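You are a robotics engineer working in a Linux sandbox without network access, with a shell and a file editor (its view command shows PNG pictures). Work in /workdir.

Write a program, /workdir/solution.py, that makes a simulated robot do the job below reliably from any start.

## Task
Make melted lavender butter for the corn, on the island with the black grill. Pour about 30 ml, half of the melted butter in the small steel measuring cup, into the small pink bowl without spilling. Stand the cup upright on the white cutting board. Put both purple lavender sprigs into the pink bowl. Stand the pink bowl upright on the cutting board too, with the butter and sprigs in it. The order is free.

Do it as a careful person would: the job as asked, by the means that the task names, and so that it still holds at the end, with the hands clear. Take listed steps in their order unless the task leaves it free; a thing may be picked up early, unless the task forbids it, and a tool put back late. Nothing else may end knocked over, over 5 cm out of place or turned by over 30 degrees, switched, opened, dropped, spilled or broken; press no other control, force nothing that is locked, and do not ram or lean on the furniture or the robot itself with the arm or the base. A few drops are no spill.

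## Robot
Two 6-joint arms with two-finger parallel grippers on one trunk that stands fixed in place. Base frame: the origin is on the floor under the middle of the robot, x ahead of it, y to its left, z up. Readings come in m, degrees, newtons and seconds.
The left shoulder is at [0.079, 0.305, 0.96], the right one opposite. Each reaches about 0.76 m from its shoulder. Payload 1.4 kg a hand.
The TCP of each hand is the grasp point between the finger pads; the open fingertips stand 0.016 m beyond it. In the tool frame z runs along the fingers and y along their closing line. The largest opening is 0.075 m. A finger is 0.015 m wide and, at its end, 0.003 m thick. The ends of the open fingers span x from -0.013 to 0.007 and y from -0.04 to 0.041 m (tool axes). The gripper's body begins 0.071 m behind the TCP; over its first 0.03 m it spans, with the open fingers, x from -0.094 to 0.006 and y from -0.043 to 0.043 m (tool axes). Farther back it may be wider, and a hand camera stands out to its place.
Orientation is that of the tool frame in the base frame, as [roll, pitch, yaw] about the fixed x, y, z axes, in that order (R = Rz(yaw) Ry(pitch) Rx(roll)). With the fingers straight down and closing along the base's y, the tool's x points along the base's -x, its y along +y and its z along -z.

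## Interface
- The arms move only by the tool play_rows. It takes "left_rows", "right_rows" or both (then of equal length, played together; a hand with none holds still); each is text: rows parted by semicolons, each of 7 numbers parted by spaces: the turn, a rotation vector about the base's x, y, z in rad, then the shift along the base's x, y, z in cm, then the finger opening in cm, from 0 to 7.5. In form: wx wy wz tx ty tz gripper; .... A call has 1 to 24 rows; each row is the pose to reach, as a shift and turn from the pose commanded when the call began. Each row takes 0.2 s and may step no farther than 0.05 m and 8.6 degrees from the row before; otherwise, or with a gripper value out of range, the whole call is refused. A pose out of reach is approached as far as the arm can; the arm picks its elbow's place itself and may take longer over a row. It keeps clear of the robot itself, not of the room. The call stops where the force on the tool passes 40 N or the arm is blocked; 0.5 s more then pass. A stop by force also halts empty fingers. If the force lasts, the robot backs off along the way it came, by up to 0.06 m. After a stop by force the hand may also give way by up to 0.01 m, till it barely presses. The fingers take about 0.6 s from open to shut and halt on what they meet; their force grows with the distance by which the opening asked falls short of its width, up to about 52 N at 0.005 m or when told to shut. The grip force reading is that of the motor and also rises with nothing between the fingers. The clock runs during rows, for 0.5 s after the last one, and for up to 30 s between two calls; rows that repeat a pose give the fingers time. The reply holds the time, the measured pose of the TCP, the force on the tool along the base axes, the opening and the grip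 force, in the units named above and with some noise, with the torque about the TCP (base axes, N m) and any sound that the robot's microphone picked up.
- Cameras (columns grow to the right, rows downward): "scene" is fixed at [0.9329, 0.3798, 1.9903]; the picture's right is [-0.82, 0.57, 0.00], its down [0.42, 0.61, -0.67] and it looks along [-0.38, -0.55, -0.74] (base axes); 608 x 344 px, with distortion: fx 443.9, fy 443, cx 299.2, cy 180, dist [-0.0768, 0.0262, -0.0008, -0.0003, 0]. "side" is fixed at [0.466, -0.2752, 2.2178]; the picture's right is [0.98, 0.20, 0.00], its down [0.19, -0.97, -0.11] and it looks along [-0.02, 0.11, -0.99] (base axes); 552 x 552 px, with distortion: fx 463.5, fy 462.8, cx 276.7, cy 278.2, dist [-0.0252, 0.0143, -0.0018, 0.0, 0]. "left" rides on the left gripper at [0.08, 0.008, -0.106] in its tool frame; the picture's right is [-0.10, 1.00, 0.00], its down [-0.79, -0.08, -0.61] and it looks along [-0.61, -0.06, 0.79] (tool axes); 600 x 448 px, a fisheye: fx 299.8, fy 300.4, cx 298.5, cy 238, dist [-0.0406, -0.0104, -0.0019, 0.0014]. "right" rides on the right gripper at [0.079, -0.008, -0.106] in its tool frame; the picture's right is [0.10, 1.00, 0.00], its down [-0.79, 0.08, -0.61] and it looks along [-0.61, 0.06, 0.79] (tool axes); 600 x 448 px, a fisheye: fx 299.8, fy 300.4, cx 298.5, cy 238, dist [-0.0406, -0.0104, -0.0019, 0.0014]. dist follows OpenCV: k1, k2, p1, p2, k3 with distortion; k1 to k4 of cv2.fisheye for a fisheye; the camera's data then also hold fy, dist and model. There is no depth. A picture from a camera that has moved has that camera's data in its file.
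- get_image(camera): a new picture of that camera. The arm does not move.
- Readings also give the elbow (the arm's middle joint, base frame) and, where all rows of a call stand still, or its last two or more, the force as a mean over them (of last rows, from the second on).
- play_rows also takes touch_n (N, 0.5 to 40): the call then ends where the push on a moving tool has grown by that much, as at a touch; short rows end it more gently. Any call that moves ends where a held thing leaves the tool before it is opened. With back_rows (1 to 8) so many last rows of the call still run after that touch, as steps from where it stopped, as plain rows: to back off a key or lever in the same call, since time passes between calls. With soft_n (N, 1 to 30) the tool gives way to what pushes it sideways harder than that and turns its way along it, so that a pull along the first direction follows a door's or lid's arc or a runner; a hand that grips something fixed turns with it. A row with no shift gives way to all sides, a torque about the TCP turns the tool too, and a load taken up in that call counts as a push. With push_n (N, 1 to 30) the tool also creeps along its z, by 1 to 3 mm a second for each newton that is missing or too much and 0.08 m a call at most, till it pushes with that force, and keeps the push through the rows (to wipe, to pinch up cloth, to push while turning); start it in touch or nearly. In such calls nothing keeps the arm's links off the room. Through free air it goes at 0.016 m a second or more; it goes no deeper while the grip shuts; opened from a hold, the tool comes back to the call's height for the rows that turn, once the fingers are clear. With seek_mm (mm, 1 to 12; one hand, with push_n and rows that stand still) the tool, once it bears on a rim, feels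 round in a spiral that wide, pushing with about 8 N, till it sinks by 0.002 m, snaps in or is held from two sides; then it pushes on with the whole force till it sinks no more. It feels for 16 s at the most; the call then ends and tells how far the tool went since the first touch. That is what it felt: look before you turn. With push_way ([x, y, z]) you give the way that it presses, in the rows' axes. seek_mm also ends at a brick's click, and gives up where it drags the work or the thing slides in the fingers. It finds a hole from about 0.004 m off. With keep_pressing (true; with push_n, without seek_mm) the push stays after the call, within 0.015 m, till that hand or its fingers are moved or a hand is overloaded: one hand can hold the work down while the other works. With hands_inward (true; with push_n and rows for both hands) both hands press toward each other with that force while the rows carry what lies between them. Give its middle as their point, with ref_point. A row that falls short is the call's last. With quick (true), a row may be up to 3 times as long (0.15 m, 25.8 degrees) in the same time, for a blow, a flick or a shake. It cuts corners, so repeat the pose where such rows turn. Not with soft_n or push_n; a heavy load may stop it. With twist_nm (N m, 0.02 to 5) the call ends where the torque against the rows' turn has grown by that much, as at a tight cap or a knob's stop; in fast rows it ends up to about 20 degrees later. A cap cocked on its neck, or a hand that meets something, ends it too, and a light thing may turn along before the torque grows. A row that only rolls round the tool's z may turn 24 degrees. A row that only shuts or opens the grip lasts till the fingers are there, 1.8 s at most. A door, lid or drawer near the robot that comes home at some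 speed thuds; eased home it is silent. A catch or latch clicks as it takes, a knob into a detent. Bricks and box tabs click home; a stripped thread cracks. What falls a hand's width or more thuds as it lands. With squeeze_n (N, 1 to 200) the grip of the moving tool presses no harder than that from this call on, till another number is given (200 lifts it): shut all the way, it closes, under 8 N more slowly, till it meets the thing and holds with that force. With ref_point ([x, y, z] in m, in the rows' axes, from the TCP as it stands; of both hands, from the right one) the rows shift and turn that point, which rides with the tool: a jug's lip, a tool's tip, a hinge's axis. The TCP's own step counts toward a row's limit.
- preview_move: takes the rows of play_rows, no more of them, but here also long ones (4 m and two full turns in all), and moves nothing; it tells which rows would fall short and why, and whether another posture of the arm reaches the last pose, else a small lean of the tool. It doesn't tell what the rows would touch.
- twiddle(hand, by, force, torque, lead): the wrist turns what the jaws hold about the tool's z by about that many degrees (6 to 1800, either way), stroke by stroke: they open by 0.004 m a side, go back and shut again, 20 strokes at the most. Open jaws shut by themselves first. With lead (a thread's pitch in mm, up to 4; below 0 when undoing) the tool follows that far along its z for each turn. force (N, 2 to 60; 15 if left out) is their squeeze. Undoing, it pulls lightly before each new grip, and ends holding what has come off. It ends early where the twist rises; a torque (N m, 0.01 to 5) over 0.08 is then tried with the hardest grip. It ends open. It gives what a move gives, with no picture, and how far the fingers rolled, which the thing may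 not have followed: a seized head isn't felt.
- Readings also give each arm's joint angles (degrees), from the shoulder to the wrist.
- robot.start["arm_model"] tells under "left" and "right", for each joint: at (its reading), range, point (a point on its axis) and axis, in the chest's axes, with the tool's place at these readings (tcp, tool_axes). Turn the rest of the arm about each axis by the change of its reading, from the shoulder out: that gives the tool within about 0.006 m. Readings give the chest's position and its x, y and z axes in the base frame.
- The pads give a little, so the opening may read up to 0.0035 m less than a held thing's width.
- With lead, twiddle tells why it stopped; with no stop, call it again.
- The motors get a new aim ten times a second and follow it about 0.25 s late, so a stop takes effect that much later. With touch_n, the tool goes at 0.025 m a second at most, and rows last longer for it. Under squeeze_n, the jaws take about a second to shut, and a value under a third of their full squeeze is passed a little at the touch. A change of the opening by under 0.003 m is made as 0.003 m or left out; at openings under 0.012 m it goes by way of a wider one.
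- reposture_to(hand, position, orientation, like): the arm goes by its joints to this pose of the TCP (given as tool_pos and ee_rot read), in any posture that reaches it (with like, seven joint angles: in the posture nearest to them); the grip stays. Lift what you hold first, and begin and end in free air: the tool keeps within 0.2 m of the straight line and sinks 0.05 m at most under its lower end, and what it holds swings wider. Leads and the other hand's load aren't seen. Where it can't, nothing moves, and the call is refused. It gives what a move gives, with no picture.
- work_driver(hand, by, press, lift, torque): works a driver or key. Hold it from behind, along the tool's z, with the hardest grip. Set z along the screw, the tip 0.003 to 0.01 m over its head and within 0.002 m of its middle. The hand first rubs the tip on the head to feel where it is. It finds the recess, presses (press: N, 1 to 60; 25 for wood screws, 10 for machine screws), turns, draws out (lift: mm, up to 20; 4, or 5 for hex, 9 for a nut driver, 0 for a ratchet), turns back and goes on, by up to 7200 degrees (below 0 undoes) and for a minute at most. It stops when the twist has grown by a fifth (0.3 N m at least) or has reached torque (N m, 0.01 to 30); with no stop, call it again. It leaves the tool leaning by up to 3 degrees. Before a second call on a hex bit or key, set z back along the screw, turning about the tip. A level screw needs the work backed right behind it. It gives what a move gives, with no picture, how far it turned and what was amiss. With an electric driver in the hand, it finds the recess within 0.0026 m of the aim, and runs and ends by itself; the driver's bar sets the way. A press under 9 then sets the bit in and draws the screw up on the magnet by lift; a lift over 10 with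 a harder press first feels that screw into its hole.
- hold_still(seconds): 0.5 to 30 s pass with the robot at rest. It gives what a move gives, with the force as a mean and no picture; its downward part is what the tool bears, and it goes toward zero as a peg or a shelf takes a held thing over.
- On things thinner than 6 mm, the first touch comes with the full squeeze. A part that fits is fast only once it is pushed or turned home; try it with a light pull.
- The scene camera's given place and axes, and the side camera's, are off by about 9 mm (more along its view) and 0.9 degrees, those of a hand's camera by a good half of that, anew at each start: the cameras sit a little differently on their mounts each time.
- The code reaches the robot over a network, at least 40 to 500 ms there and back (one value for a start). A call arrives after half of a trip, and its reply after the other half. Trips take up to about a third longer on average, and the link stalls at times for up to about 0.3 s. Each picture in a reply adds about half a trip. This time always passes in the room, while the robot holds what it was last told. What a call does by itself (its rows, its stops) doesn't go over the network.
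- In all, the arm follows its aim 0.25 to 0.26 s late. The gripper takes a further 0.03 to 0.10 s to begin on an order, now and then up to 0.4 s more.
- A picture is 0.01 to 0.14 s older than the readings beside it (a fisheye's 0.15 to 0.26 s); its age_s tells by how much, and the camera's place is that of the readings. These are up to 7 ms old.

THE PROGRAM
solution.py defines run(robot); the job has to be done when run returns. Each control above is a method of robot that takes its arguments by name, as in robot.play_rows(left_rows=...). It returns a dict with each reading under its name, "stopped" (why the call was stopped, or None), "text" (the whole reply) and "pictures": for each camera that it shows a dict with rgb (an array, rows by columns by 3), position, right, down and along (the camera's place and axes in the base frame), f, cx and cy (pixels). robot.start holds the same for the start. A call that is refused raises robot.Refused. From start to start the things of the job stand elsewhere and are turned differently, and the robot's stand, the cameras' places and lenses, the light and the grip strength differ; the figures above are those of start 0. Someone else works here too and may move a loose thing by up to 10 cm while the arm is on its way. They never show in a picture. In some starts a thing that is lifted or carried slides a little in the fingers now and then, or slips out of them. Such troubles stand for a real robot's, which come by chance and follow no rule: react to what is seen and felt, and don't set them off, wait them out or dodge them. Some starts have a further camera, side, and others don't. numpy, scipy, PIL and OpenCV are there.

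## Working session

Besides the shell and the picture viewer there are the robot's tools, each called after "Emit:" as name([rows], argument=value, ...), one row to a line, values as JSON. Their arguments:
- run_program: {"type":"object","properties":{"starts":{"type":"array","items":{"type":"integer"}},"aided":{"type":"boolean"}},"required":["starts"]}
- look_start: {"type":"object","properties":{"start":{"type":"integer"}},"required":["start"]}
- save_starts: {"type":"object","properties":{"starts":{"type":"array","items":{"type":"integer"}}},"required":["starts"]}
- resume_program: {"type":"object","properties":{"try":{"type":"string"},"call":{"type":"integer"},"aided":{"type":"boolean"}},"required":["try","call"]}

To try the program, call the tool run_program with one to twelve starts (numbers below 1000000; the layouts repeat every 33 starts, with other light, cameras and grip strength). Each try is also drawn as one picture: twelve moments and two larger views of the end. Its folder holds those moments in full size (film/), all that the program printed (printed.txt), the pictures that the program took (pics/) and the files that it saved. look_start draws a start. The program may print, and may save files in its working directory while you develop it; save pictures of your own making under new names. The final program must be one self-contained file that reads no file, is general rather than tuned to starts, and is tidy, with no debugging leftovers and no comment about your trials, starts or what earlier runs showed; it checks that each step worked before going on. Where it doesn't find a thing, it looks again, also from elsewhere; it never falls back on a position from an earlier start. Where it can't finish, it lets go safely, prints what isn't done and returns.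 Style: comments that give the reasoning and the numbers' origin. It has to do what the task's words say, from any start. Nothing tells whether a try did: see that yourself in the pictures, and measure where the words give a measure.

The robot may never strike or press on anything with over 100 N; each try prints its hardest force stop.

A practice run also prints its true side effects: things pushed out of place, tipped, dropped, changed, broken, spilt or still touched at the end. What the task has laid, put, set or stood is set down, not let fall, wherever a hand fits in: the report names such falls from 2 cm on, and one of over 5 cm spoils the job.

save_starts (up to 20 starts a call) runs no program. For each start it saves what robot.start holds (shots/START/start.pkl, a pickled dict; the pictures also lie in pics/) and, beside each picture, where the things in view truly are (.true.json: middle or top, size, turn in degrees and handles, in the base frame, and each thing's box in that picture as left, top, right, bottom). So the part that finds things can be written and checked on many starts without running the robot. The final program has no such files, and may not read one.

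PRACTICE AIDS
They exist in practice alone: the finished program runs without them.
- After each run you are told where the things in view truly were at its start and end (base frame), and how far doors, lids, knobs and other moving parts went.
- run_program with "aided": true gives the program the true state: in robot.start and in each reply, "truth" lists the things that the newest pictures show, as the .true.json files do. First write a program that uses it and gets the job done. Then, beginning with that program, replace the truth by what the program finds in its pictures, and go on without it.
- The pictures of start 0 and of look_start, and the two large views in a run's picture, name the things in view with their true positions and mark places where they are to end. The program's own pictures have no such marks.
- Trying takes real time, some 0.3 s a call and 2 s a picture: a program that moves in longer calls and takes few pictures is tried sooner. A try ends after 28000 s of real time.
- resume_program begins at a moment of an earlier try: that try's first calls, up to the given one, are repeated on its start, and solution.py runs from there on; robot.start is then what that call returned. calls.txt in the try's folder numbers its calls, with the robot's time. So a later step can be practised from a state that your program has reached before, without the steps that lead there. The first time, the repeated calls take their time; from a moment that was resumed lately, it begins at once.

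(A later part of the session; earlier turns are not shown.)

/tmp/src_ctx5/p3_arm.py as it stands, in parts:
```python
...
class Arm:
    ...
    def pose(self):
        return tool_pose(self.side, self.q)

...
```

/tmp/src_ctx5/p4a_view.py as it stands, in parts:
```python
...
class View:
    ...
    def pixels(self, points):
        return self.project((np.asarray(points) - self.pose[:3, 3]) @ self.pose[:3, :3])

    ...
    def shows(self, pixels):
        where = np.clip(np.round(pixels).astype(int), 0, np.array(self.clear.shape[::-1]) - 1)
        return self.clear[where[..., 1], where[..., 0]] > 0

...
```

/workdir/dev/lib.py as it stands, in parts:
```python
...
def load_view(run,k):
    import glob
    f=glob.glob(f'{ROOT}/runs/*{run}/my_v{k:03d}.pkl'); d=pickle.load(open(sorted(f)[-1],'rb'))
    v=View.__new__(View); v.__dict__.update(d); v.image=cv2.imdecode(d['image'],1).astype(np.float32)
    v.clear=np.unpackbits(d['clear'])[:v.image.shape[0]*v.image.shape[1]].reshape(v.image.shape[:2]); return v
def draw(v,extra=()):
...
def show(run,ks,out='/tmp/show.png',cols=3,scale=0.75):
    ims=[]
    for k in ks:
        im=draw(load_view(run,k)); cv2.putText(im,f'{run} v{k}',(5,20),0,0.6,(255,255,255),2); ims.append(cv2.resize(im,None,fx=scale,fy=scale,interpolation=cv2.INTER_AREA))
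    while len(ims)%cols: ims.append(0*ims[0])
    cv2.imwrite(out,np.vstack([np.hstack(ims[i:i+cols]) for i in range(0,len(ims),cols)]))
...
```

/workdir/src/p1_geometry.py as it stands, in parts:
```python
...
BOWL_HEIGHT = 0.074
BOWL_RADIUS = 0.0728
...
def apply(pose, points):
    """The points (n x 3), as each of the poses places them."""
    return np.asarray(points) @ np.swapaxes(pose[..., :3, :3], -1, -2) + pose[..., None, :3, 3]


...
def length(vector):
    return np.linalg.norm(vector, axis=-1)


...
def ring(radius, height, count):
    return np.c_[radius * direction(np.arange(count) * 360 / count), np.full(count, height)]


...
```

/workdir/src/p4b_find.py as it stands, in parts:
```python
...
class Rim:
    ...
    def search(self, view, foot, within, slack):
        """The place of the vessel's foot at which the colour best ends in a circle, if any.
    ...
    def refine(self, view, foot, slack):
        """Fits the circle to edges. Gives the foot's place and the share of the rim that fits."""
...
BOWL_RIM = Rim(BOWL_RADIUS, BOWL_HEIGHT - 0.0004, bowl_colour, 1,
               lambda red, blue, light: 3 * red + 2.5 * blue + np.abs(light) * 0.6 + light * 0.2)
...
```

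Emit:
run_program(starts=[173,174,176,177,179,180,182,185])

```text
start 173: the program ran to its end; ended at 274 s after 119 calls; force stops 0; side effects: pink bowl tipped; spilled 30 ml or g; pink bowl is still touched; something was spilt; picture: runs/025_start173/film.png
truly, at the start (base frame, m): measuring cup middle [0.449, -0.372, 0.946], turned -51.0 degrees; small bowl middle [0.484, -0.192, 0.957], turned 90.0 degrees; cutting board top [0.716, -0.402, 0.924], turned 90.0 degrees; lavender sprig middle [0.346, -0.094, 0.924], turned -1.0 degrees; pink bowl top [0.484, -0.192, 0.927], turned 90.0 degrees; lavender sprig middle [0.347, -0.164, 0.924], turned -135.0 degrees; teaspoon middle [0.325, -0.333, 0.928], turned -83.0 degrees; electric grill cord middle [0.449, 0.534, 0.93]; corn cob middle [0.428, 0.098, 1.077], turned -90.0 degrees; jar cap middle [0.525, -0.609, 1.032], turned 117.0 degrees; lavender jar middle [0.525, -0.609, 0.976], turned 117.0 degrees; dish towel middle [0.449, -0.704, 0.938], its own corners [[0.524, -0.667, 0.934], [0.523, -0.738, 0.927], [0.542, -0.737, 0.939], [0.554, -0.69, 0.926]], 20% lying open; corn cob middle [0.504, 0.126, 1.076], turned 90.0 degrees; chicken thigh middle [0.603, 0.218, 1.066]; grill plate middle [0.542, 0.128, 1.048], turned 90.0 degrees; electric grill plug middle [0.4, 0.733, 1.015], turned 0.0 degrees
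truly, at the end (base frame, m): measuring cup middle [0.686, -0.234, 0.95], turned -15.0 degrees; small bowl middle [0.479, -0.41, 1.105], turned -42.0 degrees; cutting board top [0.716, -0.402, 0.924], turned 90.0 degrees; lavender sprig middle [0.346, -0.094, 0.924], turned -1.0 degrees; pink bowl top [0.493, -0.384, 1.112], turned -42.0 degrees; lavender sprig middle [0.347, -0.164, 0.924], turned -135.0 degrees; teaspoon middle [0.325, -0.333, 0.928], turned -83.0 degrees; jar cap middle [0.525, -0.609, 1.032], turned 117.0 degrees; electric grill cord middle [0.449, 0.534, 0.93]; lavender jar middle [0.525, -0.609, 0.976], turned 117.0 degrees; corn cob middle [0.428, 0.098, 1.077], turned -90.0 degrees; corn cob middle [0.504, 0.126, 1.076], turned 90.0 degrees; cutting board middle [0.716, -0.402, 0.922], turned 89.0 degrees; dish towel middle [0.449, -0.704, 0.938], its own corners [[0.524, -0.667, 0.934], [0.523, -0.738, 0.927], [0.542, -0.737, 0.939], [0.554, -0.69, 0.926]], 20% lying open; chicken thigh middle [0.603, 0.218, 1.066]; grill plate middle [0.542, 0.128, 1.048], turned 90.0 degrees
believed 30.279656954275932
room 0.028962423021849665

start 174: the program ran to its end; ended at 295 s after 123 calls; force stops 0; side effects: pink bowl tipped; spilled 31 ml or g; pink bowl is still touched; something was spilt; picture: runs/025_start174/film.png
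truly, at the start (base frame, m): measuring cup middle [0.516, -0.175, 0.946], turned -164.0 degrees; small bowl middle [0.534, 0.034, 0.957], turned -96.0 degrees; cutting board top [0.766, -0.152, 0.924], turned 90.0 degrees; lavender sprig middle [0.377, 0.145, 0.924], turned -180.0 degrees; pink bowl top [0.534, 0.034, 0.927], turned -96.0 degrees; lavender sprig middle [0.37, 0.066, 0.924], turned 73.0 degrees; corn cob middle [0.478, 0.348, 1.077], turned -90.0 degrees; corn cob middle [0.554, 0.376, 1.076], turned 90.0 degrees; dish towel middle [0.499, -0.454, 0.938], its own corners [[0.574, -0.417, 0.934], [0.573, -0.488, 0.927], [0.592, -0.487, 0.939], [0.604, -0.44, 0.926]], 20% lying open; grill plate middle [0.592, 0.378, 1.048], turned 90.0 degrees; electric grill middle [0.592, 0.378, 0.98], turned 90.0 degrees; chicken drumstick middle [0.629, 0.296, 1.066]; jar cap middle [0.575, -0.359, 1.032], turned 117.0 degrees; lavender jar middle [0.575, -0.359, 0.976], turned 117.0 degrees; teaspoon middle [0.375, -0.083, 0.928], turned -83.0 degrees; chicken thigh middle [0.653, 0.468, 1.066]
truly, at the end (base frame, m): measuring cup middle [0.647, -0.166, 0.95], turned -153.0 degrees; small bowl middle [0.471, -0.046, 1.096], turned -169.0 degrees; cutting board top [0.766, -0.152, 0.924], turned 90.0 degrees; lavender sprig middle [0.377, 0.145, 0.924], turned -180.0 degrees; pink bowl top [0.462, -0.018, 1.102], turned -169.0 degrees; lavender sprig middle [0.37, 0.066, 0.924], turned 73.0 degrees; teaspoon middle [0.375, -0.083, 0.928], turned -83.0 degrees; jar cap middle [0.575, -0.359, 1.032], turned 117.0 degrees; lavender jar middle [0.575, -0.359, 0.976], turned 117.0 degrees; cutting board middle [0.766, -0.152, 0.922], turned 89.0 degrees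; dish towel middle [0.499, -0.454, 0.938], its own corners [[0.574, -0.417, 0.934], [0.573, -0.488, 0.927], [0.592, -0.487, 0.939], [0.604, -0.44, 0.926]], 20% lying open; corn cob middle [0.478, 0.348, 1.077], turned -90.0 degrees; chicken drumstick middle [0.629, 0.296, 1.066]
believed 29.89733464809711
room 0.025128637657479864

start 176: the program ran to its end; ended at 284 s after 122 calls; force stops 0; side effects: pink bowl tipped; spilled 32 ml or g; pink bowl is still touched; something was spilt; picture: runs/025_start176/film.png
truly, at the start (base frame, m): measuring cup middle [0.474, -0.272, 0.946], turned -104.0 degrees; small bowl middle [0.482, -0.064, 0.957], turned -90.0 degrees; cutting board top [0.716, -0.302, 0.924], turned 90.0 degrees; lavender sprig middle [0.328, -0.052, 0.924], turned 55.0 degrees; pink bowl top [0.482, -0.064, 0.927], turned -90.0 degrees; lavender sprig middle [0.393, -0.162, 0.924], turned -91.0 degrees; dish towel middle [0.449, -0.604, 0.938], its own corners [[0.524, -0.567, 0.934], [0.523, -0.638, 0.927], [0.542, -0.637, 0.939], [0.554, -0.59, 0.926]], 20% lying open; teaspoon middle [0.325, -0.233, 0.928], turned -83.0 degrees; jar cap middle [0.525, -0.509, 1.032], turned 117.0 degrees; electric grill cord middle [0.449, 0.634, 0.93]; lavender jar middle [0.525, -0.509, 0.976], turned 117.0 degrees; corn cob middle [0.428, 0.198, 1.077], turned -90.0 degrees; corn cob middle [0.504, 0.226, 1.076], turned 90.0 degrees; grill plate middle [0.542, 0.228, 1.048], turned 90.0 degrees; chicken thigh middle [0.603, 0.318, 1.066]; electric grill plug middle [0.4, 0.833, 1.015], turned 0.0 degrees
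truly, at the end (base frame, m): measuring cup middle [0.607, -0.189, 0.95], turned -167.0 degrees; small bowl middle [0.508, -0.153, 1.084], turned 168.0 degrees; cutting board top [0.716, -0.302, 0.924], turned 90.0 degrees; lavender sprig middle [0.328, -0.052, 0.924], turned 55.0 degrees; pink bowl top [0.507, -0.124, 1.09], turned 168.0 degrees; lavender sprig middle [0.393, -0.162, 0.924], turned -91.0 degrees; teaspoon middle [0.325, -0.233, 0.928], turned -83.0 degrees; electric grill cord middle [0.449, 0.634, 0.93]; corn cob middle [0.428, 0.198, 1.077], turned -90.0 degrees; cutting board middle [0.716, -0.302, 0.922], turned 89.0 degrees; jar cap middle [0.525, -0.509, 1.032], turned 117.0 degrees; chicken drumstick middle [0.579, 0.146, 1.066]; lavender jar middle [0.525, -0.509, 0.976], turned 117.0 degrees; corn cob middle [0.504, 0.226, 1.076], turned 90.0 degrees; chicken thigh middle [0.652, 0.141, 1.065]; grill plate middle [0.542, 0.228, 1.048], turned 90.0 degrees
believed 30.266773635143895
room 0.02948609816402613

start 177: the program ran to its end; ended at 291 s after 122 calls; force stops 0; side effects: pink bowl tipped; spilled 31 ml or g; pink bowl is still touched; something was spilt; picture: runs/025_start177/film.png
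truly, at the start (base frame, m): measuring cup middle [0.461, -0.462, 0.946], turned 33.0 degrees; small bowl middle [0.484, -0.292, 0.957], turned 90.0 degrees; cutting board top [0.716, -0.502, 0.924], turned 90.0 degrees; lavender sprig middle [0.326, -0.223, 0.924], turned 158.0 degrees; pink bowl top [0.484, -0.292, 0.927], turned 90.0 degrees; lavender sprig middle [0.344, -0.28, 0.924], turned -21.0 degrees; teaspoon middle [0.325, -0.433, 0.928], turned -83.0 degrees; electric grill cord middle [0.449, 0.434, 0.93]; corn cob middle [0.428, -0.002, 1.077], turned -90.0 degrees; electric grill plug middle [0.4, 0.633, 1.015], turned 0.0 degrees; corn cob middle [0.504, 0.026, 1.076], turned 90.0 degrees; chicken thigh middle [0.603, 0.118, 1.066]; grill plate middle [0.542, 0.028, 1.048], turned 90.0 degrees; tongs middle [0.647, 0.335, 0.935], turned -170.0 degrees; jar cap middle [0.525, -0.709, 1.032], turned 117.0 degrees; electric grill middle [0.542, 0.028, 0.98], turned 90.0 degrees
truly, at the end (base frame, m): measuring cup middle [0.677, -0.499, 0.95], turned 42.0 degrees; small bowl middle [0.497, -0.346, 1.09], turned -101.0 degrees; cutting board top [0.716, -0.502, 0.924], turned 90.0 degrees; lavender sprig middle [0.326, -0.223, 0.924], turned 158.0 degrees; pink bowl top [0.512, -0.372, 1.092], turned -101.0 degrees; lavender sprig middle [0.344, -0.28, 0.924], turned -21.0 degrees; electric grill cord middle [0.449, 0.434, 0.93]; teaspoon middle [0.325, -0.433, 0.928], turned -83.0 degrees; corn cob middle [0.428, -0.002, 1.077], turned -90.0 degrees; chicken drumstick middle [0.579, -0.054, 1.066]; electric grill plug middle [0.4, 0.633, 1.015], turned 0.0 degrees; corn cob middle [0.504, 0.026, 1.076], turned 90.0 degrees; chicken thigh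 middle [0.603, 0.118, 1.066]; chicken thigh middle [0.652, -0.059, 1.065]; grill plate middle [0.542, 0.028, 1.048], turned 90.0 degrees; tongs middle [0.647, 0.335, 0.935], turned -170.0 degrees
believed 30.256565384638723
room 0.028312077362651542

start 179: the program ran to its end; ended at 332 s after 124 calls; force stops 0; side effects: pink bowl tipped; spilled 33 ml or g; pink bowl is still touched; something was spilt; picture: runs/025_start179/film.png
truly, at the start (base frame, m): measuring cup middle [0.475, -0.422, 0.946], turned -122.0 degrees; small bowl middle [0.476, -0.157, 0.957], turned -90.0 degrees; cutting board top [0.716, -0.402, 0.924], turned 90.0 degrees; lavender sprig middle [0.327, -0.228, 0.924], turned 14.0 degrees; pink bowl top [0.476, -0.157, 0.927], turned -90.0 degrees; lavender sprig middle [0.331, -0.184, 0.924], turned 1.0 degrees; teaspoon middle [0.325, -0.333, 0.928], turned -83.0 degrees; electric grill cord middle [0.449, 0.534, 0.93]; corn cob middle [0.428, 0.098, 1.077], turned -90.0 degrees; jar cap middle [0.525, -0.609, 1.032], turned 117.0 degrees; lavender jar middle [0.525, -0.609, 0.976], turned 117.0 degrees; corn cob middle [0.504, 0.126, 1.076], turned 90.0 degrees; dish towel middle [0.449, -0.704, 0.938], its own corners [[0.524, -0.667, 0.934], [0.523, -0.738, 0.927], [0.542, -0.737, 0.939], [0.554, -0.69, 0.926]], 20% lying open; chicken thigh middle [0.603, 0.218, 1.066]; grill plate middle [0.542, 0.128, 1.048], turned 90.0 degrees; electric grill plug middle [0.4, 0.733, 1.015], turned 0.0 degrees
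truly, at the end (base frame, m): measuring cup middle [0.623, -0.496, 0.95], turned -121.0 degrees; small bowl middle [0.511, -0.163, 1.096], turned 164.0 degrees; cutting board top [0.716, -0.402, 0.924], turned 90.0 degrees; lavender sprig middle [0.327, -0.228, 0.924], turned 14.0 degrees; pink bowl top [0.513, -0.134, 1.103], turned 164.0 degrees; lavender sprig middle [0.331, -0.184, 0.924], turned 1.0 degrees; teaspoon middle [0.325, -0.333, 0.928], turned -83.0 degrees; electric grill cord middle [0.449, 0.534, 0.93]; chicken drumstick middle [0.579, 0.046, 1.066]; corn cob middle [0.428, 0.098, 1.077], turned -90.0 degrees; corn cob middle [0.504, 0.126, 1.076], turned 90.0 degrees; chicken thigh middle [0.652, 0.041, 1.065]; grill plate middle [0.542, 0.128, 1.048], turned 90.0 degrees; electric grill middle [0.542, 0.128, 0.98], turned 90.0 degrees; chicken thigh middle [0.603, 0.218, 1.066]; electric grill plug middle [0.4, 0.733, 1.015], turned 0.0 degrees
believed 30.322404061558817
room 0.025984507574191247

start 180: the program ran to its end; ended at 289 s after 122 calls; force stops 0; side effects: pink bowl tipped; spilled 31 ml or g; pink bowl is still touched; something was spilt; picture: runs/025_start180/film.png
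truly, at the start (base frame, m): measuring cup middle [0.421, -0.478, 0.946], turned 87.0 degrees; small bowl middle [0.484, -0.292, 0.957], turned 90.0 degrees; cutting board top [0.716, -0.502, 0.924], turned 90.0 degrees; lavender sprig middle [0.324, -0.209, 0.924], turned 17.0 degrees; pink bowl top [0.484, -0.292, 0.927], turned 90.0 degrees; lavender sprig middle [0.363, -0.26, 0.924], turned -180.0 degrees; teaspoon middle [0.325, -0.433, 0.928], turned -83.0 degrees; electric grill cord middle [0.449, 0.434, 0.93]; corn cob middle [0.428, -0.002, 1.077], turned -90.0 degrees; electric grill plug middle [0.4, 0.633, 1.015], turned 0.0 degrees; corn cob middle [0.504, 0.026, 1.076], turned 90.0 degrees; chicken thigh middle [0.603, 0.118, 1.066]; grill plate middle [0.542, 0.028, 1.048], turned 90.0 degrees; tongs middle [0.647, 0.335, 0.935], turned -170.0 degrees; jar cap middle [0.525, -0.709, 1.032], turned 117.0 degrees; electric grill middle [0.542, 0.028, 0.98], turned 90.0 degrees
truly, at the end (base frame, m): measuring cup middle [0.607, -0.504, 0.95], turned 148.0 degrees; small bowl middle [0.495, -0.43, 1.093], turned -45.0 degrees; cutting board top [0.716, -0.502, 0.924], turned 90.0 degrees; lavender sprig middle [0.324, -0.209, 0.924], turned 17.0 degrees; pink bowl top [0.507, -0.403, 1.1], turned -45.0 degrees; lavender sprig middle [0.363, -0.26, 0.924], turned -180.0 degrees; teaspoon middle [0.325, -0.433, 0.928], turned -83.0 degrees; electric grill cord middle [0.449, 0.434, 0.93]; jar cap middle [0.525, -0.709, 1.032], turned 117.0 degrees; corn cob middle [0.428, -0.002, 1.077], turned -90.0 degrees; lavender jar middle [0.525, -0.709, 0.976], turned 117.0 degrees; cutting board middle [0.716, -0.502, 0.922], turned 89.0 degrees;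 electric grill plug middle [0.4, 0.633, 1.015], turned 0.0 degrees; corn cob middle [0.504, 0.026, 1.076], turned 90.0 degrees; chicken thigh middle [0.603, 0.118, 1.066]; grill plate middle [0.542, 0.028, 1.048], turned 90.0 degrees
believed 30.294070136717547
room 0.029305005664041265

start 182: the program ran to its end; ended at 322 s after 126 calls; force stops 0; side effects: pink bowl tipped; spilled 30 ml or g; pink bowl is still touched; something was spilt; picture: runs/025_start182/film.png
truly, at the start (base frame, m): measuring cup middle [0.459, -0.428, 0.946], turned 36.0 degrees; small bowl middle [0.484, -0.242, 0.957], turned 90.0 degrees; cutting board top [0.716, -0.452, 0.924], turned 90.0 degrees; lavender sprig middle [0.319, -0.183, 0.924], turned 43.0 degrees; pink bowl top [0.484, -0.242, 0.927], turned 90.0 degrees; lavender sprig middle [0.34, -0.254, 0.924], turned 180.0 degrees; teaspoon middle [0.325, -0.383, 0.928], turned -83.0 degrees; electric grill cord middle [0.449, 0.484, 0.93]; corn cob middle [0.428, 0.048, 1.077], turned -90.0 degrees; corn cob middle [0.504, 0.076, 1.076], turned 90.0 degrees; grill plate middle [0.542, 0.078, 1.048], turned 90.0 degrees; chicken thigh middle [0.603, 0.168, 1.066]; electric grill middle [0.542, 0.078, 0.98], turned 90.0 degrees; jar cap middle [0.525, -0.659, 1.032], turned 117.0 degrees; lavender jar middle [0.525, -0.659, 0.976], turned 117.0 degrees; tongs middle [0.647, 0.385, 0.935], turned -170.0 degrees
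truly, at the end (base frame, m): measuring cup middle [0.673, -0.446, 0.95], turned 3.0 degrees; small bowl middle [0.531, -0.342, 1.095], turned -39.0 degrees; cutting board top [0.716, -0.452, 0.924], turned 90.0 degrees; lavender sprig middle [0.319, -0.183, 0.924], turned 43.0 degrees; pink bowl top [0.544, -0.315, 1.103], turned -39.0 degrees; lavender sprig middle [0.34, -0.254, 0.924], turned 180.0 degrees; teaspoon middle [0.325, -0.383, 0.928], turned -83.0 degrees; electric grill cord middle [0.449, 0.484, 0.93]; corn cob middle [0.428, 0.048, 1.077], turned -90.0 degrees; corn cob middle [0.504, 0.076, 1.076], turned 90.0 degrees; cutting board middle [0.716, -0.452, 0.922], turned 89.0 degrees; grill plate middle [0.542, 0.078, 1.048], turned 90.0 degrees; chicken thigh middle [0.603, 0.168, 1.066]; electric grill middle [0.542, 0.078, 0.98], turned 90.0 degrees; jar cap middle [0.525, -0.659, 1.032], turned 117.0 degrees; chicken drumstick middle [0.579, -0.004, 1.066]
believed 30.250014600474817
room 0.027873046695366412

start 185: the program ran to its end; ended at 393 s after 148 calls; force stops 0; side effects: pink bowl tipped; spilled 31 ml or g; pink bowl is still touched; something was spilt; picture: runs/025_start185/film.png
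truly, at the start (base frame, m): measuring cup middle [0.433, 0.499, 0.946], turned -79.0 degrees; small bowl middle [0.484, 0.708, 0.957], turned 90.0 degrees; cutting board top [0.716, 0.498, 0.924], turned 90.0 degrees; lavender sprig middle [0.356, 0.817, 0.924], turned -171.0 degrees; pink bowl top [0.484, 0.708, 0.927], turned 90.0 degrees; lavender sprig middle [0.342, 0.731, 0.924], turned -20.0 degrees; teaspoon middle [0.325, 0.567, 0.928], turned -83.0 degrees; jar cap middle [0.525, 0.291, 1.032], turned 117.0 degrees; lavender jar middle [0.525, 0.291, 0.976], turned 117.0 degrees; dish towel middle [0.449, 0.196, 0.938], its own corners [[0.524, 0.233, 0.934], [0.523, 0.162, 0.927], [0.542, 0.163, 0.939], [0.554, 0.21, 0.926]], 20% lying open
truly, at the end (base frame, m): measuring cup middle [0.688, 0.301, 0.95], turned -94.0 degrees; small bowl middle [0.445, 0.533, 1.098], turned 58.0 degrees; cutting board top [0.716, 0.498, 0.924], turned 90.0 degrees; lavender sprig middle [0.356, 0.817, 0.924], turned -171.0 degrees; pink bowl top [0.472, 0.519, 1.098], turned 58.0 degrees; lavender sprig middle [0.342, 0.731, 0.924], turned -20.0 degrees; teaspoon middle [0.325, 0.567, 0.928], turned -83.0 degrees; jar cap middle [0.525, 0.291, 1.032], turned 117.0 degrees; lavender jar middle [0.525, 0.291, 0.976], turned 117.0 degrees; dish towel middle [0.449, 0.196, 0.938], its own corners [[0.524, 0.233, 0.934], [0.523, 0.162, 0.927], [0.542, 0.163, 0.939], [0.554, 0.21, 0.926]], 20% lying open; cutting board middle [0.716, 0.498, 0.922], turned 89.0 degrees
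truly, parts that move: left island drawer slides from 0 (shut) to 370 (open) mm: 0 at the start, 0 to 0 on the way, 0 at the end
trouble a way leads out of the arm's reach
believed 29.468045033740168
room 0.025596349529683496
```

```bash
cd /workdir; cat runs/025_start185/log.txt | cut -c1-260; for s in 173 179; do grep meter runs/025_start$s/log.txt | cut -c1-200; done; grep -h "poured [0-9. ]*$" runs/025*/log.txt
```

```text
[46s cpu 24 v7] calib True [-0.1418  0.0303  0.0539  0.6555 -0.7322  2.461 ] [-0.0028 -0.0003  0.0048  0.3263  0.2766 -0.0932] True 14
[100s cpu 58 v11] world [ 0.714   0.4933 -1.    ] [0.552  1.0333 0.    ] [array([0.522 , 0.2853, 0.04  , 1.05  ]), array([0.634 , 0.1333, 0.065 , 1.05  ])] {'bowl': (array([0.4857, 0.708 , 0.92  ]), 0.0), 'cup': (array([0.4244, 0.5387, 0.92  ]), -80.0)} [(arra
[137s cpu 59 v12] hover cup [ 0.0005 -0.0012 -0.    ] -90.0 0.0093
[145s cpu 59 v12] at grasp [0.0019 0.0018 0.0013]
[147s cpu 59 v12] width 0.0066
[152s cpu 59 v12] lifted [ 0.0009 -0.0086  1.     -0.0006  0.0019  0.0306] 0.0059
[154s cpu 59 v12] pour 0.0147 90 -60
[163s cpu 62 v13] TROUBLE a way leads out of the arm's reach
[184s cpu 66 v13] stood [ 0.0079 -0.0281  0.9996 -0.0006  0.0059  0.0061] 0.005
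[212s cpu 70 v16] hover cup [-0.0043 -0.0002 -0.0019] -30.0 0.0093
[219s cpu 70 v16] at grasp [-0.0012  0.0006 -0.0005]
[221s cpu 70 v16] width 0.0073
[226s cpu 70 v16] lifted [-0.0009  0.0005  1.      0.0008 -0.0004  0.0307] 0.0056
[228s cpu 70 v16] pour 0.0197 150 120
[235s cpu 71 v17] aim [ 0.0003 -0.002   0.0043]
[245s cpu 72 v18] meter 41.7 41.5 pool 0.0 poured 0.016 e -0.6144 [ 0.0001 -0.0005  0.0002] 0.0053
[252s cpu 72 v19] pool 38 [ 0.026  -0.0014  0.0002] 0.0002
[252s cpu 72 v19] meter 44.2 44.4 pool 6.0223 poured 5.0043 e 4.2306 [ 0.0006 -0.0014  0.0018] 0.0053
[258s cpu 72 v20] pool 44 [ 0.0285 -0.0006 -0.0004] 0.0001
[258s cpu 72 v20] meter 46.7 46.4 pool 8.3918 poured 10.1858 e 4.2046 [ 0.0001 -0.0003 -0.    ] 0.0053
[265s cpu 73 v21] pool 41 [ 0.0304 -0.0009  0.0002] 0.0002
[265s cpu 73 v21] meter 49.2 49.3 pool 10.2605 poured 14.3724 e 3.607 [ 0.0004 -0.0006  0.0002] 0.0053
[272s cpu 73 v22] pool 42 [ 0.0313 -0.0015  0.    ] 0.0002
[272s cpu 73 v22] meter 51.7 51.9 pool 12.3279 poured 18.0928 e 2.8916 [-0.     -0.0009  0.0006] 0.0053
[279s cpu 73 v23] pool 44 [ 0.0326 -0.0005  0.    ] 0.0001
[279s cpu 73 v23] meter 54.2 53.9 pool 16.5419 poured 20.9232 e 1.8407 [-0.0001 -0.0005  0.0004] 0.0053
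[286s cpu 74 v24] pool 44 [ 0.0347 -0.0012  0.0003] 0.0002
[286s cpu 74 v24] meter 56.7 56.7 pool 24.9549 poured 25.2985 e 1.6834 [-0.     -0.0004  0.    ] 0.0053
[292s cpu 74 v25] pool 42 [ 0.036  -0.0005  0.0006] 0.0002
[292s cpu 74 v25] meter 59.2 59.5 pool 29.4839 poured 29.468 e 1.6501 [-0.0003 -0.0007  0.0008] 0.0053
[300s cpu 74 v25] place cup 0.017 [0.6814 0.3439] 0.105
[314s cpu 75 v25] stood [-0.0003 -0.0121  0.9999  0.0002  0.0034  0.0097] 0.005
[330s cpu 78 v27] pool 72 [ 0.04   -0.0002  0.    ] 0.0003
[330s cpu 78 v27] poured 29.468 45.7426
[336s cpu 79 v28] hover bowl [-0.0002 -0.0025  0.0015] -120.0 0.0139
[344s cpu 79 v28] at grasp [-0.0011 -0.0001 -0.0006]
[346s cpu 79 v28] width 0.0066
[353s cpu 79 v28] lifted [-0.0012  0.0083  1.     -0.0009 -0.0015  0.0294] 0.0066
[146s cpu 57 v14] meter 41.7 41.9 pool 0.0 poured 0.016 e -0.6144 [ 0.0001  0.0007 -0.    ] 0.0058
[151s cpu 57 v15] meter 44.2 43.9 pool 0.0 poured 0.0477 e -1.2929 [-0.0002  0.0007 -0.0009] 0.0058
[156s cpu 58 v16] meter 46.7 47.0 pool 2.6164 poured 1.9997 e 0.014 [-0.0003 -0.     -0.0009] 0.0058
[161s cpu 58 v17] meter 49.2 49.2 pool 8.8885 poured 8.7855 e 1.0742 [-0.      0.0007  0.    ] 0.0058
[167s cpu 59 v18] meter 51.7 51.3 pool 13.5248 poured 14.0784 e 0.972 [-0.0003  0.0005 -0.0008] 0.0058
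[172s cpu 59 v19] meter 54.2 54.7 pool 23.7206 poured 19.8268 e 1.2686 [-0.0005  0.0003 -0.0001] 0.0058
[178s cpu 59 v20] meter 56.7 56.2 pool 26.0321 poured 24.8323 e 1.4017 [-0.0006  0.0006 -0.0012] 0.0058
[183s cpu 60 v21] meter 59.2 59.4 pool 29.8423 poured 29.1574 e 1.4613 [-0.0007  0.0002 -0.0007] 0.0058
[188s cpu 60 v22] meter 59.8 59.5 pool 31.0806 poured 30.2797 e 1.5346 [-0.0007  0.0007 -0.0006] 0.0055
[174s cpu 59 v14] meter 41.7 41.6 pool 0.0 poured 0.016 e -0.6144 [-0.0003 -0.0004  0.0016] 0.0053
[180s cpu 60 v15] meter 44.2 44.1 pool 0.0 poured 0.0477 e -1.2929 [-0.0046  0.0017  0.0055] 0.0053
[186s cpu 60 v16] meter 46.7 46.7 pool 0.0 poured 0.1234 e -2.5915 [-0.0043  0.0012  0.0044] 0.0053
[193s cpu 60 v17] meter 49.2 49.3 pool 3.4812 poured 3.458 e -1.2623 [-0.0035  0.0008  0.0047] 0.0053
[199s cpu 60 v18] meter 51.7 51.7 pool 10.2795 poured 9.9018 e -0.9255 [-0.0003 -0.001   0.0017] 0.0053
[206s cpu 61 v19] meter 54.2 54.0 pool 13.6614 poured 14.9252 e -1.1426 [-0.0006 -0.0011  0.0014] 0.0053
[212s cpu 61 v20] meter 56.7 56.7 pool 14.9379 poured 19.456 e -1.4238 [-0.0007 -0.0014  0.0019] 0.0053
[218s cpu 61 v21] meter 59.2 59.0 pool 20.6527 poured 23.6853 e -1.72 [-0.0006 -0.0015  0.0015] 0.005
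[225s cpu 62 v22] meter 61.7 61.8 pool 30.9924 poured 28.4452 e -1.4639 [-0.0004 -0.0015  0.0024] 0.005
[230s cpu 62 v23] meter 62.6 62.7 pool 32.1506 poured 30.3224 e -1.2689 [-0.0006 -0.0009  0.0021] 0.005
[220s cpu 65 v24] poured 30.2797 45.3247
[239s cpu 68 v24] poured 29.8973 46.1553
[233s cpu 64 v25] poured 30.2668 47.8594
[236s cpu 68 v24] poured 30.2566 46.6513
[274s cpu 70 v25] poured 30.3224 31.9609
[238s cpu 71 v24] poured 30.2941 46.9381
[261s cpu 67 v25] poured 30.25 46.9673
[330s cpu 78 v27] poured 29.468 45.7426
```

```bash
cd /workdir/dev; python3 -c "
from lib import *
show('025_start185',[12,13,17],scale=0.9)
v=load_view('025_start185',13)
for sl in (0.004,0.012):
    p=BOWL_RIM.search(v,v.at['bowl'][:3,3],0.13,sl); print(p, v.at['bowl'][:3,3])
    if p is not None: print(BOWL_RIM.refine(v,p,sl+0.001))
print(v.shows(v.pixels(apply(v.at['bowl'],ring(BOWL_RADIUS,BOWL_HEIGHT,24)))).mean(), v.white)
"
```

```text
[0.4812 0.708  0.924 ] [0.4857 0.708  0.92  ]
(array([0.4823, 0.7082, 0.9222]), np.float64(0.9777777777777777))
[0.4812 0.7034 0.926 ] [0.4857 0.708  0.92  ]
(array([0.4823, 0.7083, 0.9222]), np.float64(0.9777777777777777))
1.0 [185.0182 156.3874  99.7786]
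```

View /tmp/show.png

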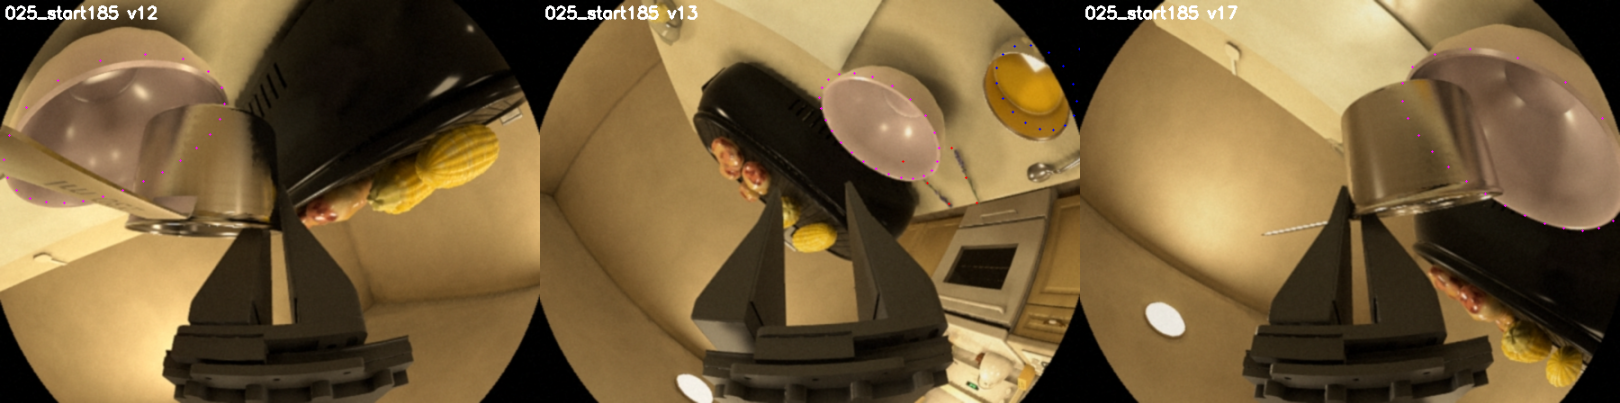

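```bash
cd /workdir/dev; python3 -c "
from lib import *
for run,k in (('025_start185',12),('025_start185',16),('025_start179',12),('025_start179',13),('025_start179',14),('025_start173',12)):
  v=load_view(run,k); b=v.at['bowl'][:3,3]
  ray=v.pose[:3,3]-b-[0,0,0.074]; print(run,k,'ray',ray,np.degrees(np.arcsin(ray[2]/length(ray))), v.shows(v.pixels(apply(v.at['bowl'],ring(BOWL_RADIUS,BOWL_HEIGHT,24)))).mean())
  for sl in (0.004,0.012):
    p=BOWL_RIM.search(v,b,0.13,sl); print('  search',None if p is None else p-b, end=' ')
    if p is not None: f,s=BOWL_RIM.refine(v,p,sl+0.001); print(f-b,s)
  f,s=BOWL_RIM.refine(v,b,0.008); print('  direct',f-b,s)
v=load_view('025_start185',12); im=draw(v); im[v.clear==0]//=2; cv2.imwrite('/tmp/show.png',cv2.resize(im,None,fx=1.6,fy=1.6))
"
```

```text
025_start185 12 ray [-0.1458 -0.0009  0.0823] 29.440625187362713 0.5
  search [-0.0045 -0.0046 -0.004 ] [-0.008  -0.0053 -0.0037] 0.18888888888888888
  search [-0.0045  0.      0.    ] [-0.0062 -0.0033 -0.0022] 0.12222222222222222
  direct [-0.0022 -0.0007  0.0065] 0.28888888888888886
025_start185 16 ray [-0.0786 -0.1204  0.0822] 29.761986725676714 0.5833333333333334
  search [0.    0.    0.004] [ 0.0002 -0.0019  0.0042] 0.37777777777777777
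  search [ 0.     -0.0046  0.006 ] [ 0.0003 -0.0021  0.0043] 0.37777777777777777
  direct [ 0.0001 -0.0018  0.0042] 0.4
025_start179 12 ray [-0.1428  0.0441  0.1272] 40.40578798651285 0.5416666666666666
  search [0. 0. 0.] [0.0002 0.0005 0.0013] 0.4444444444444444
  search [ 0.0045  0.     -0.012 ] [0.0002 0.0004 0.0012] 0.4444444444444444
  direct [0.0002 0.0004 0.0013] 0.4444444444444444
025_start179 13 ray [-0.1307  0.0234  0.141 ] 46.71670893226545 0.625
  search [0. 0. 0.] [-0.0019  0.0009  0.0034] 0.4
  search [0. 0. 0.] [-0.0019  0.0009  0.0034] 0.4
  direct [-0.0019  0.0009  0.0034] 0.4
025_start179 14 ray [-0.1273  0.017   0.1381] 47.07345284343782 0.6666666666666666
  search [0. 0. 0.] [-0.0037  0.0017  0.0034] 0.4111111111111111
  search [0. 0. 0.] [-0.0016  0.0005  0.0018] 0.4
  direct [-0.0045  0.0022  0.0042] 0.4222222222222222
025_start173 12 ray [-0.1344 -0.0635  0.1042] 35.03658748827177 0.6666666666666666
  search [-0.0045  0.      0.004 ] [-0.0008 -0.0013  0.003 ] 0.6111111111111112
  search [-0.0045 -0.0045  0.006 ] [-0.0008 -0.0013  0.003 ] 0.6111111111111112
  direct [-0.0008 -0.0013  0.003 ] 0.6111111111111112
```

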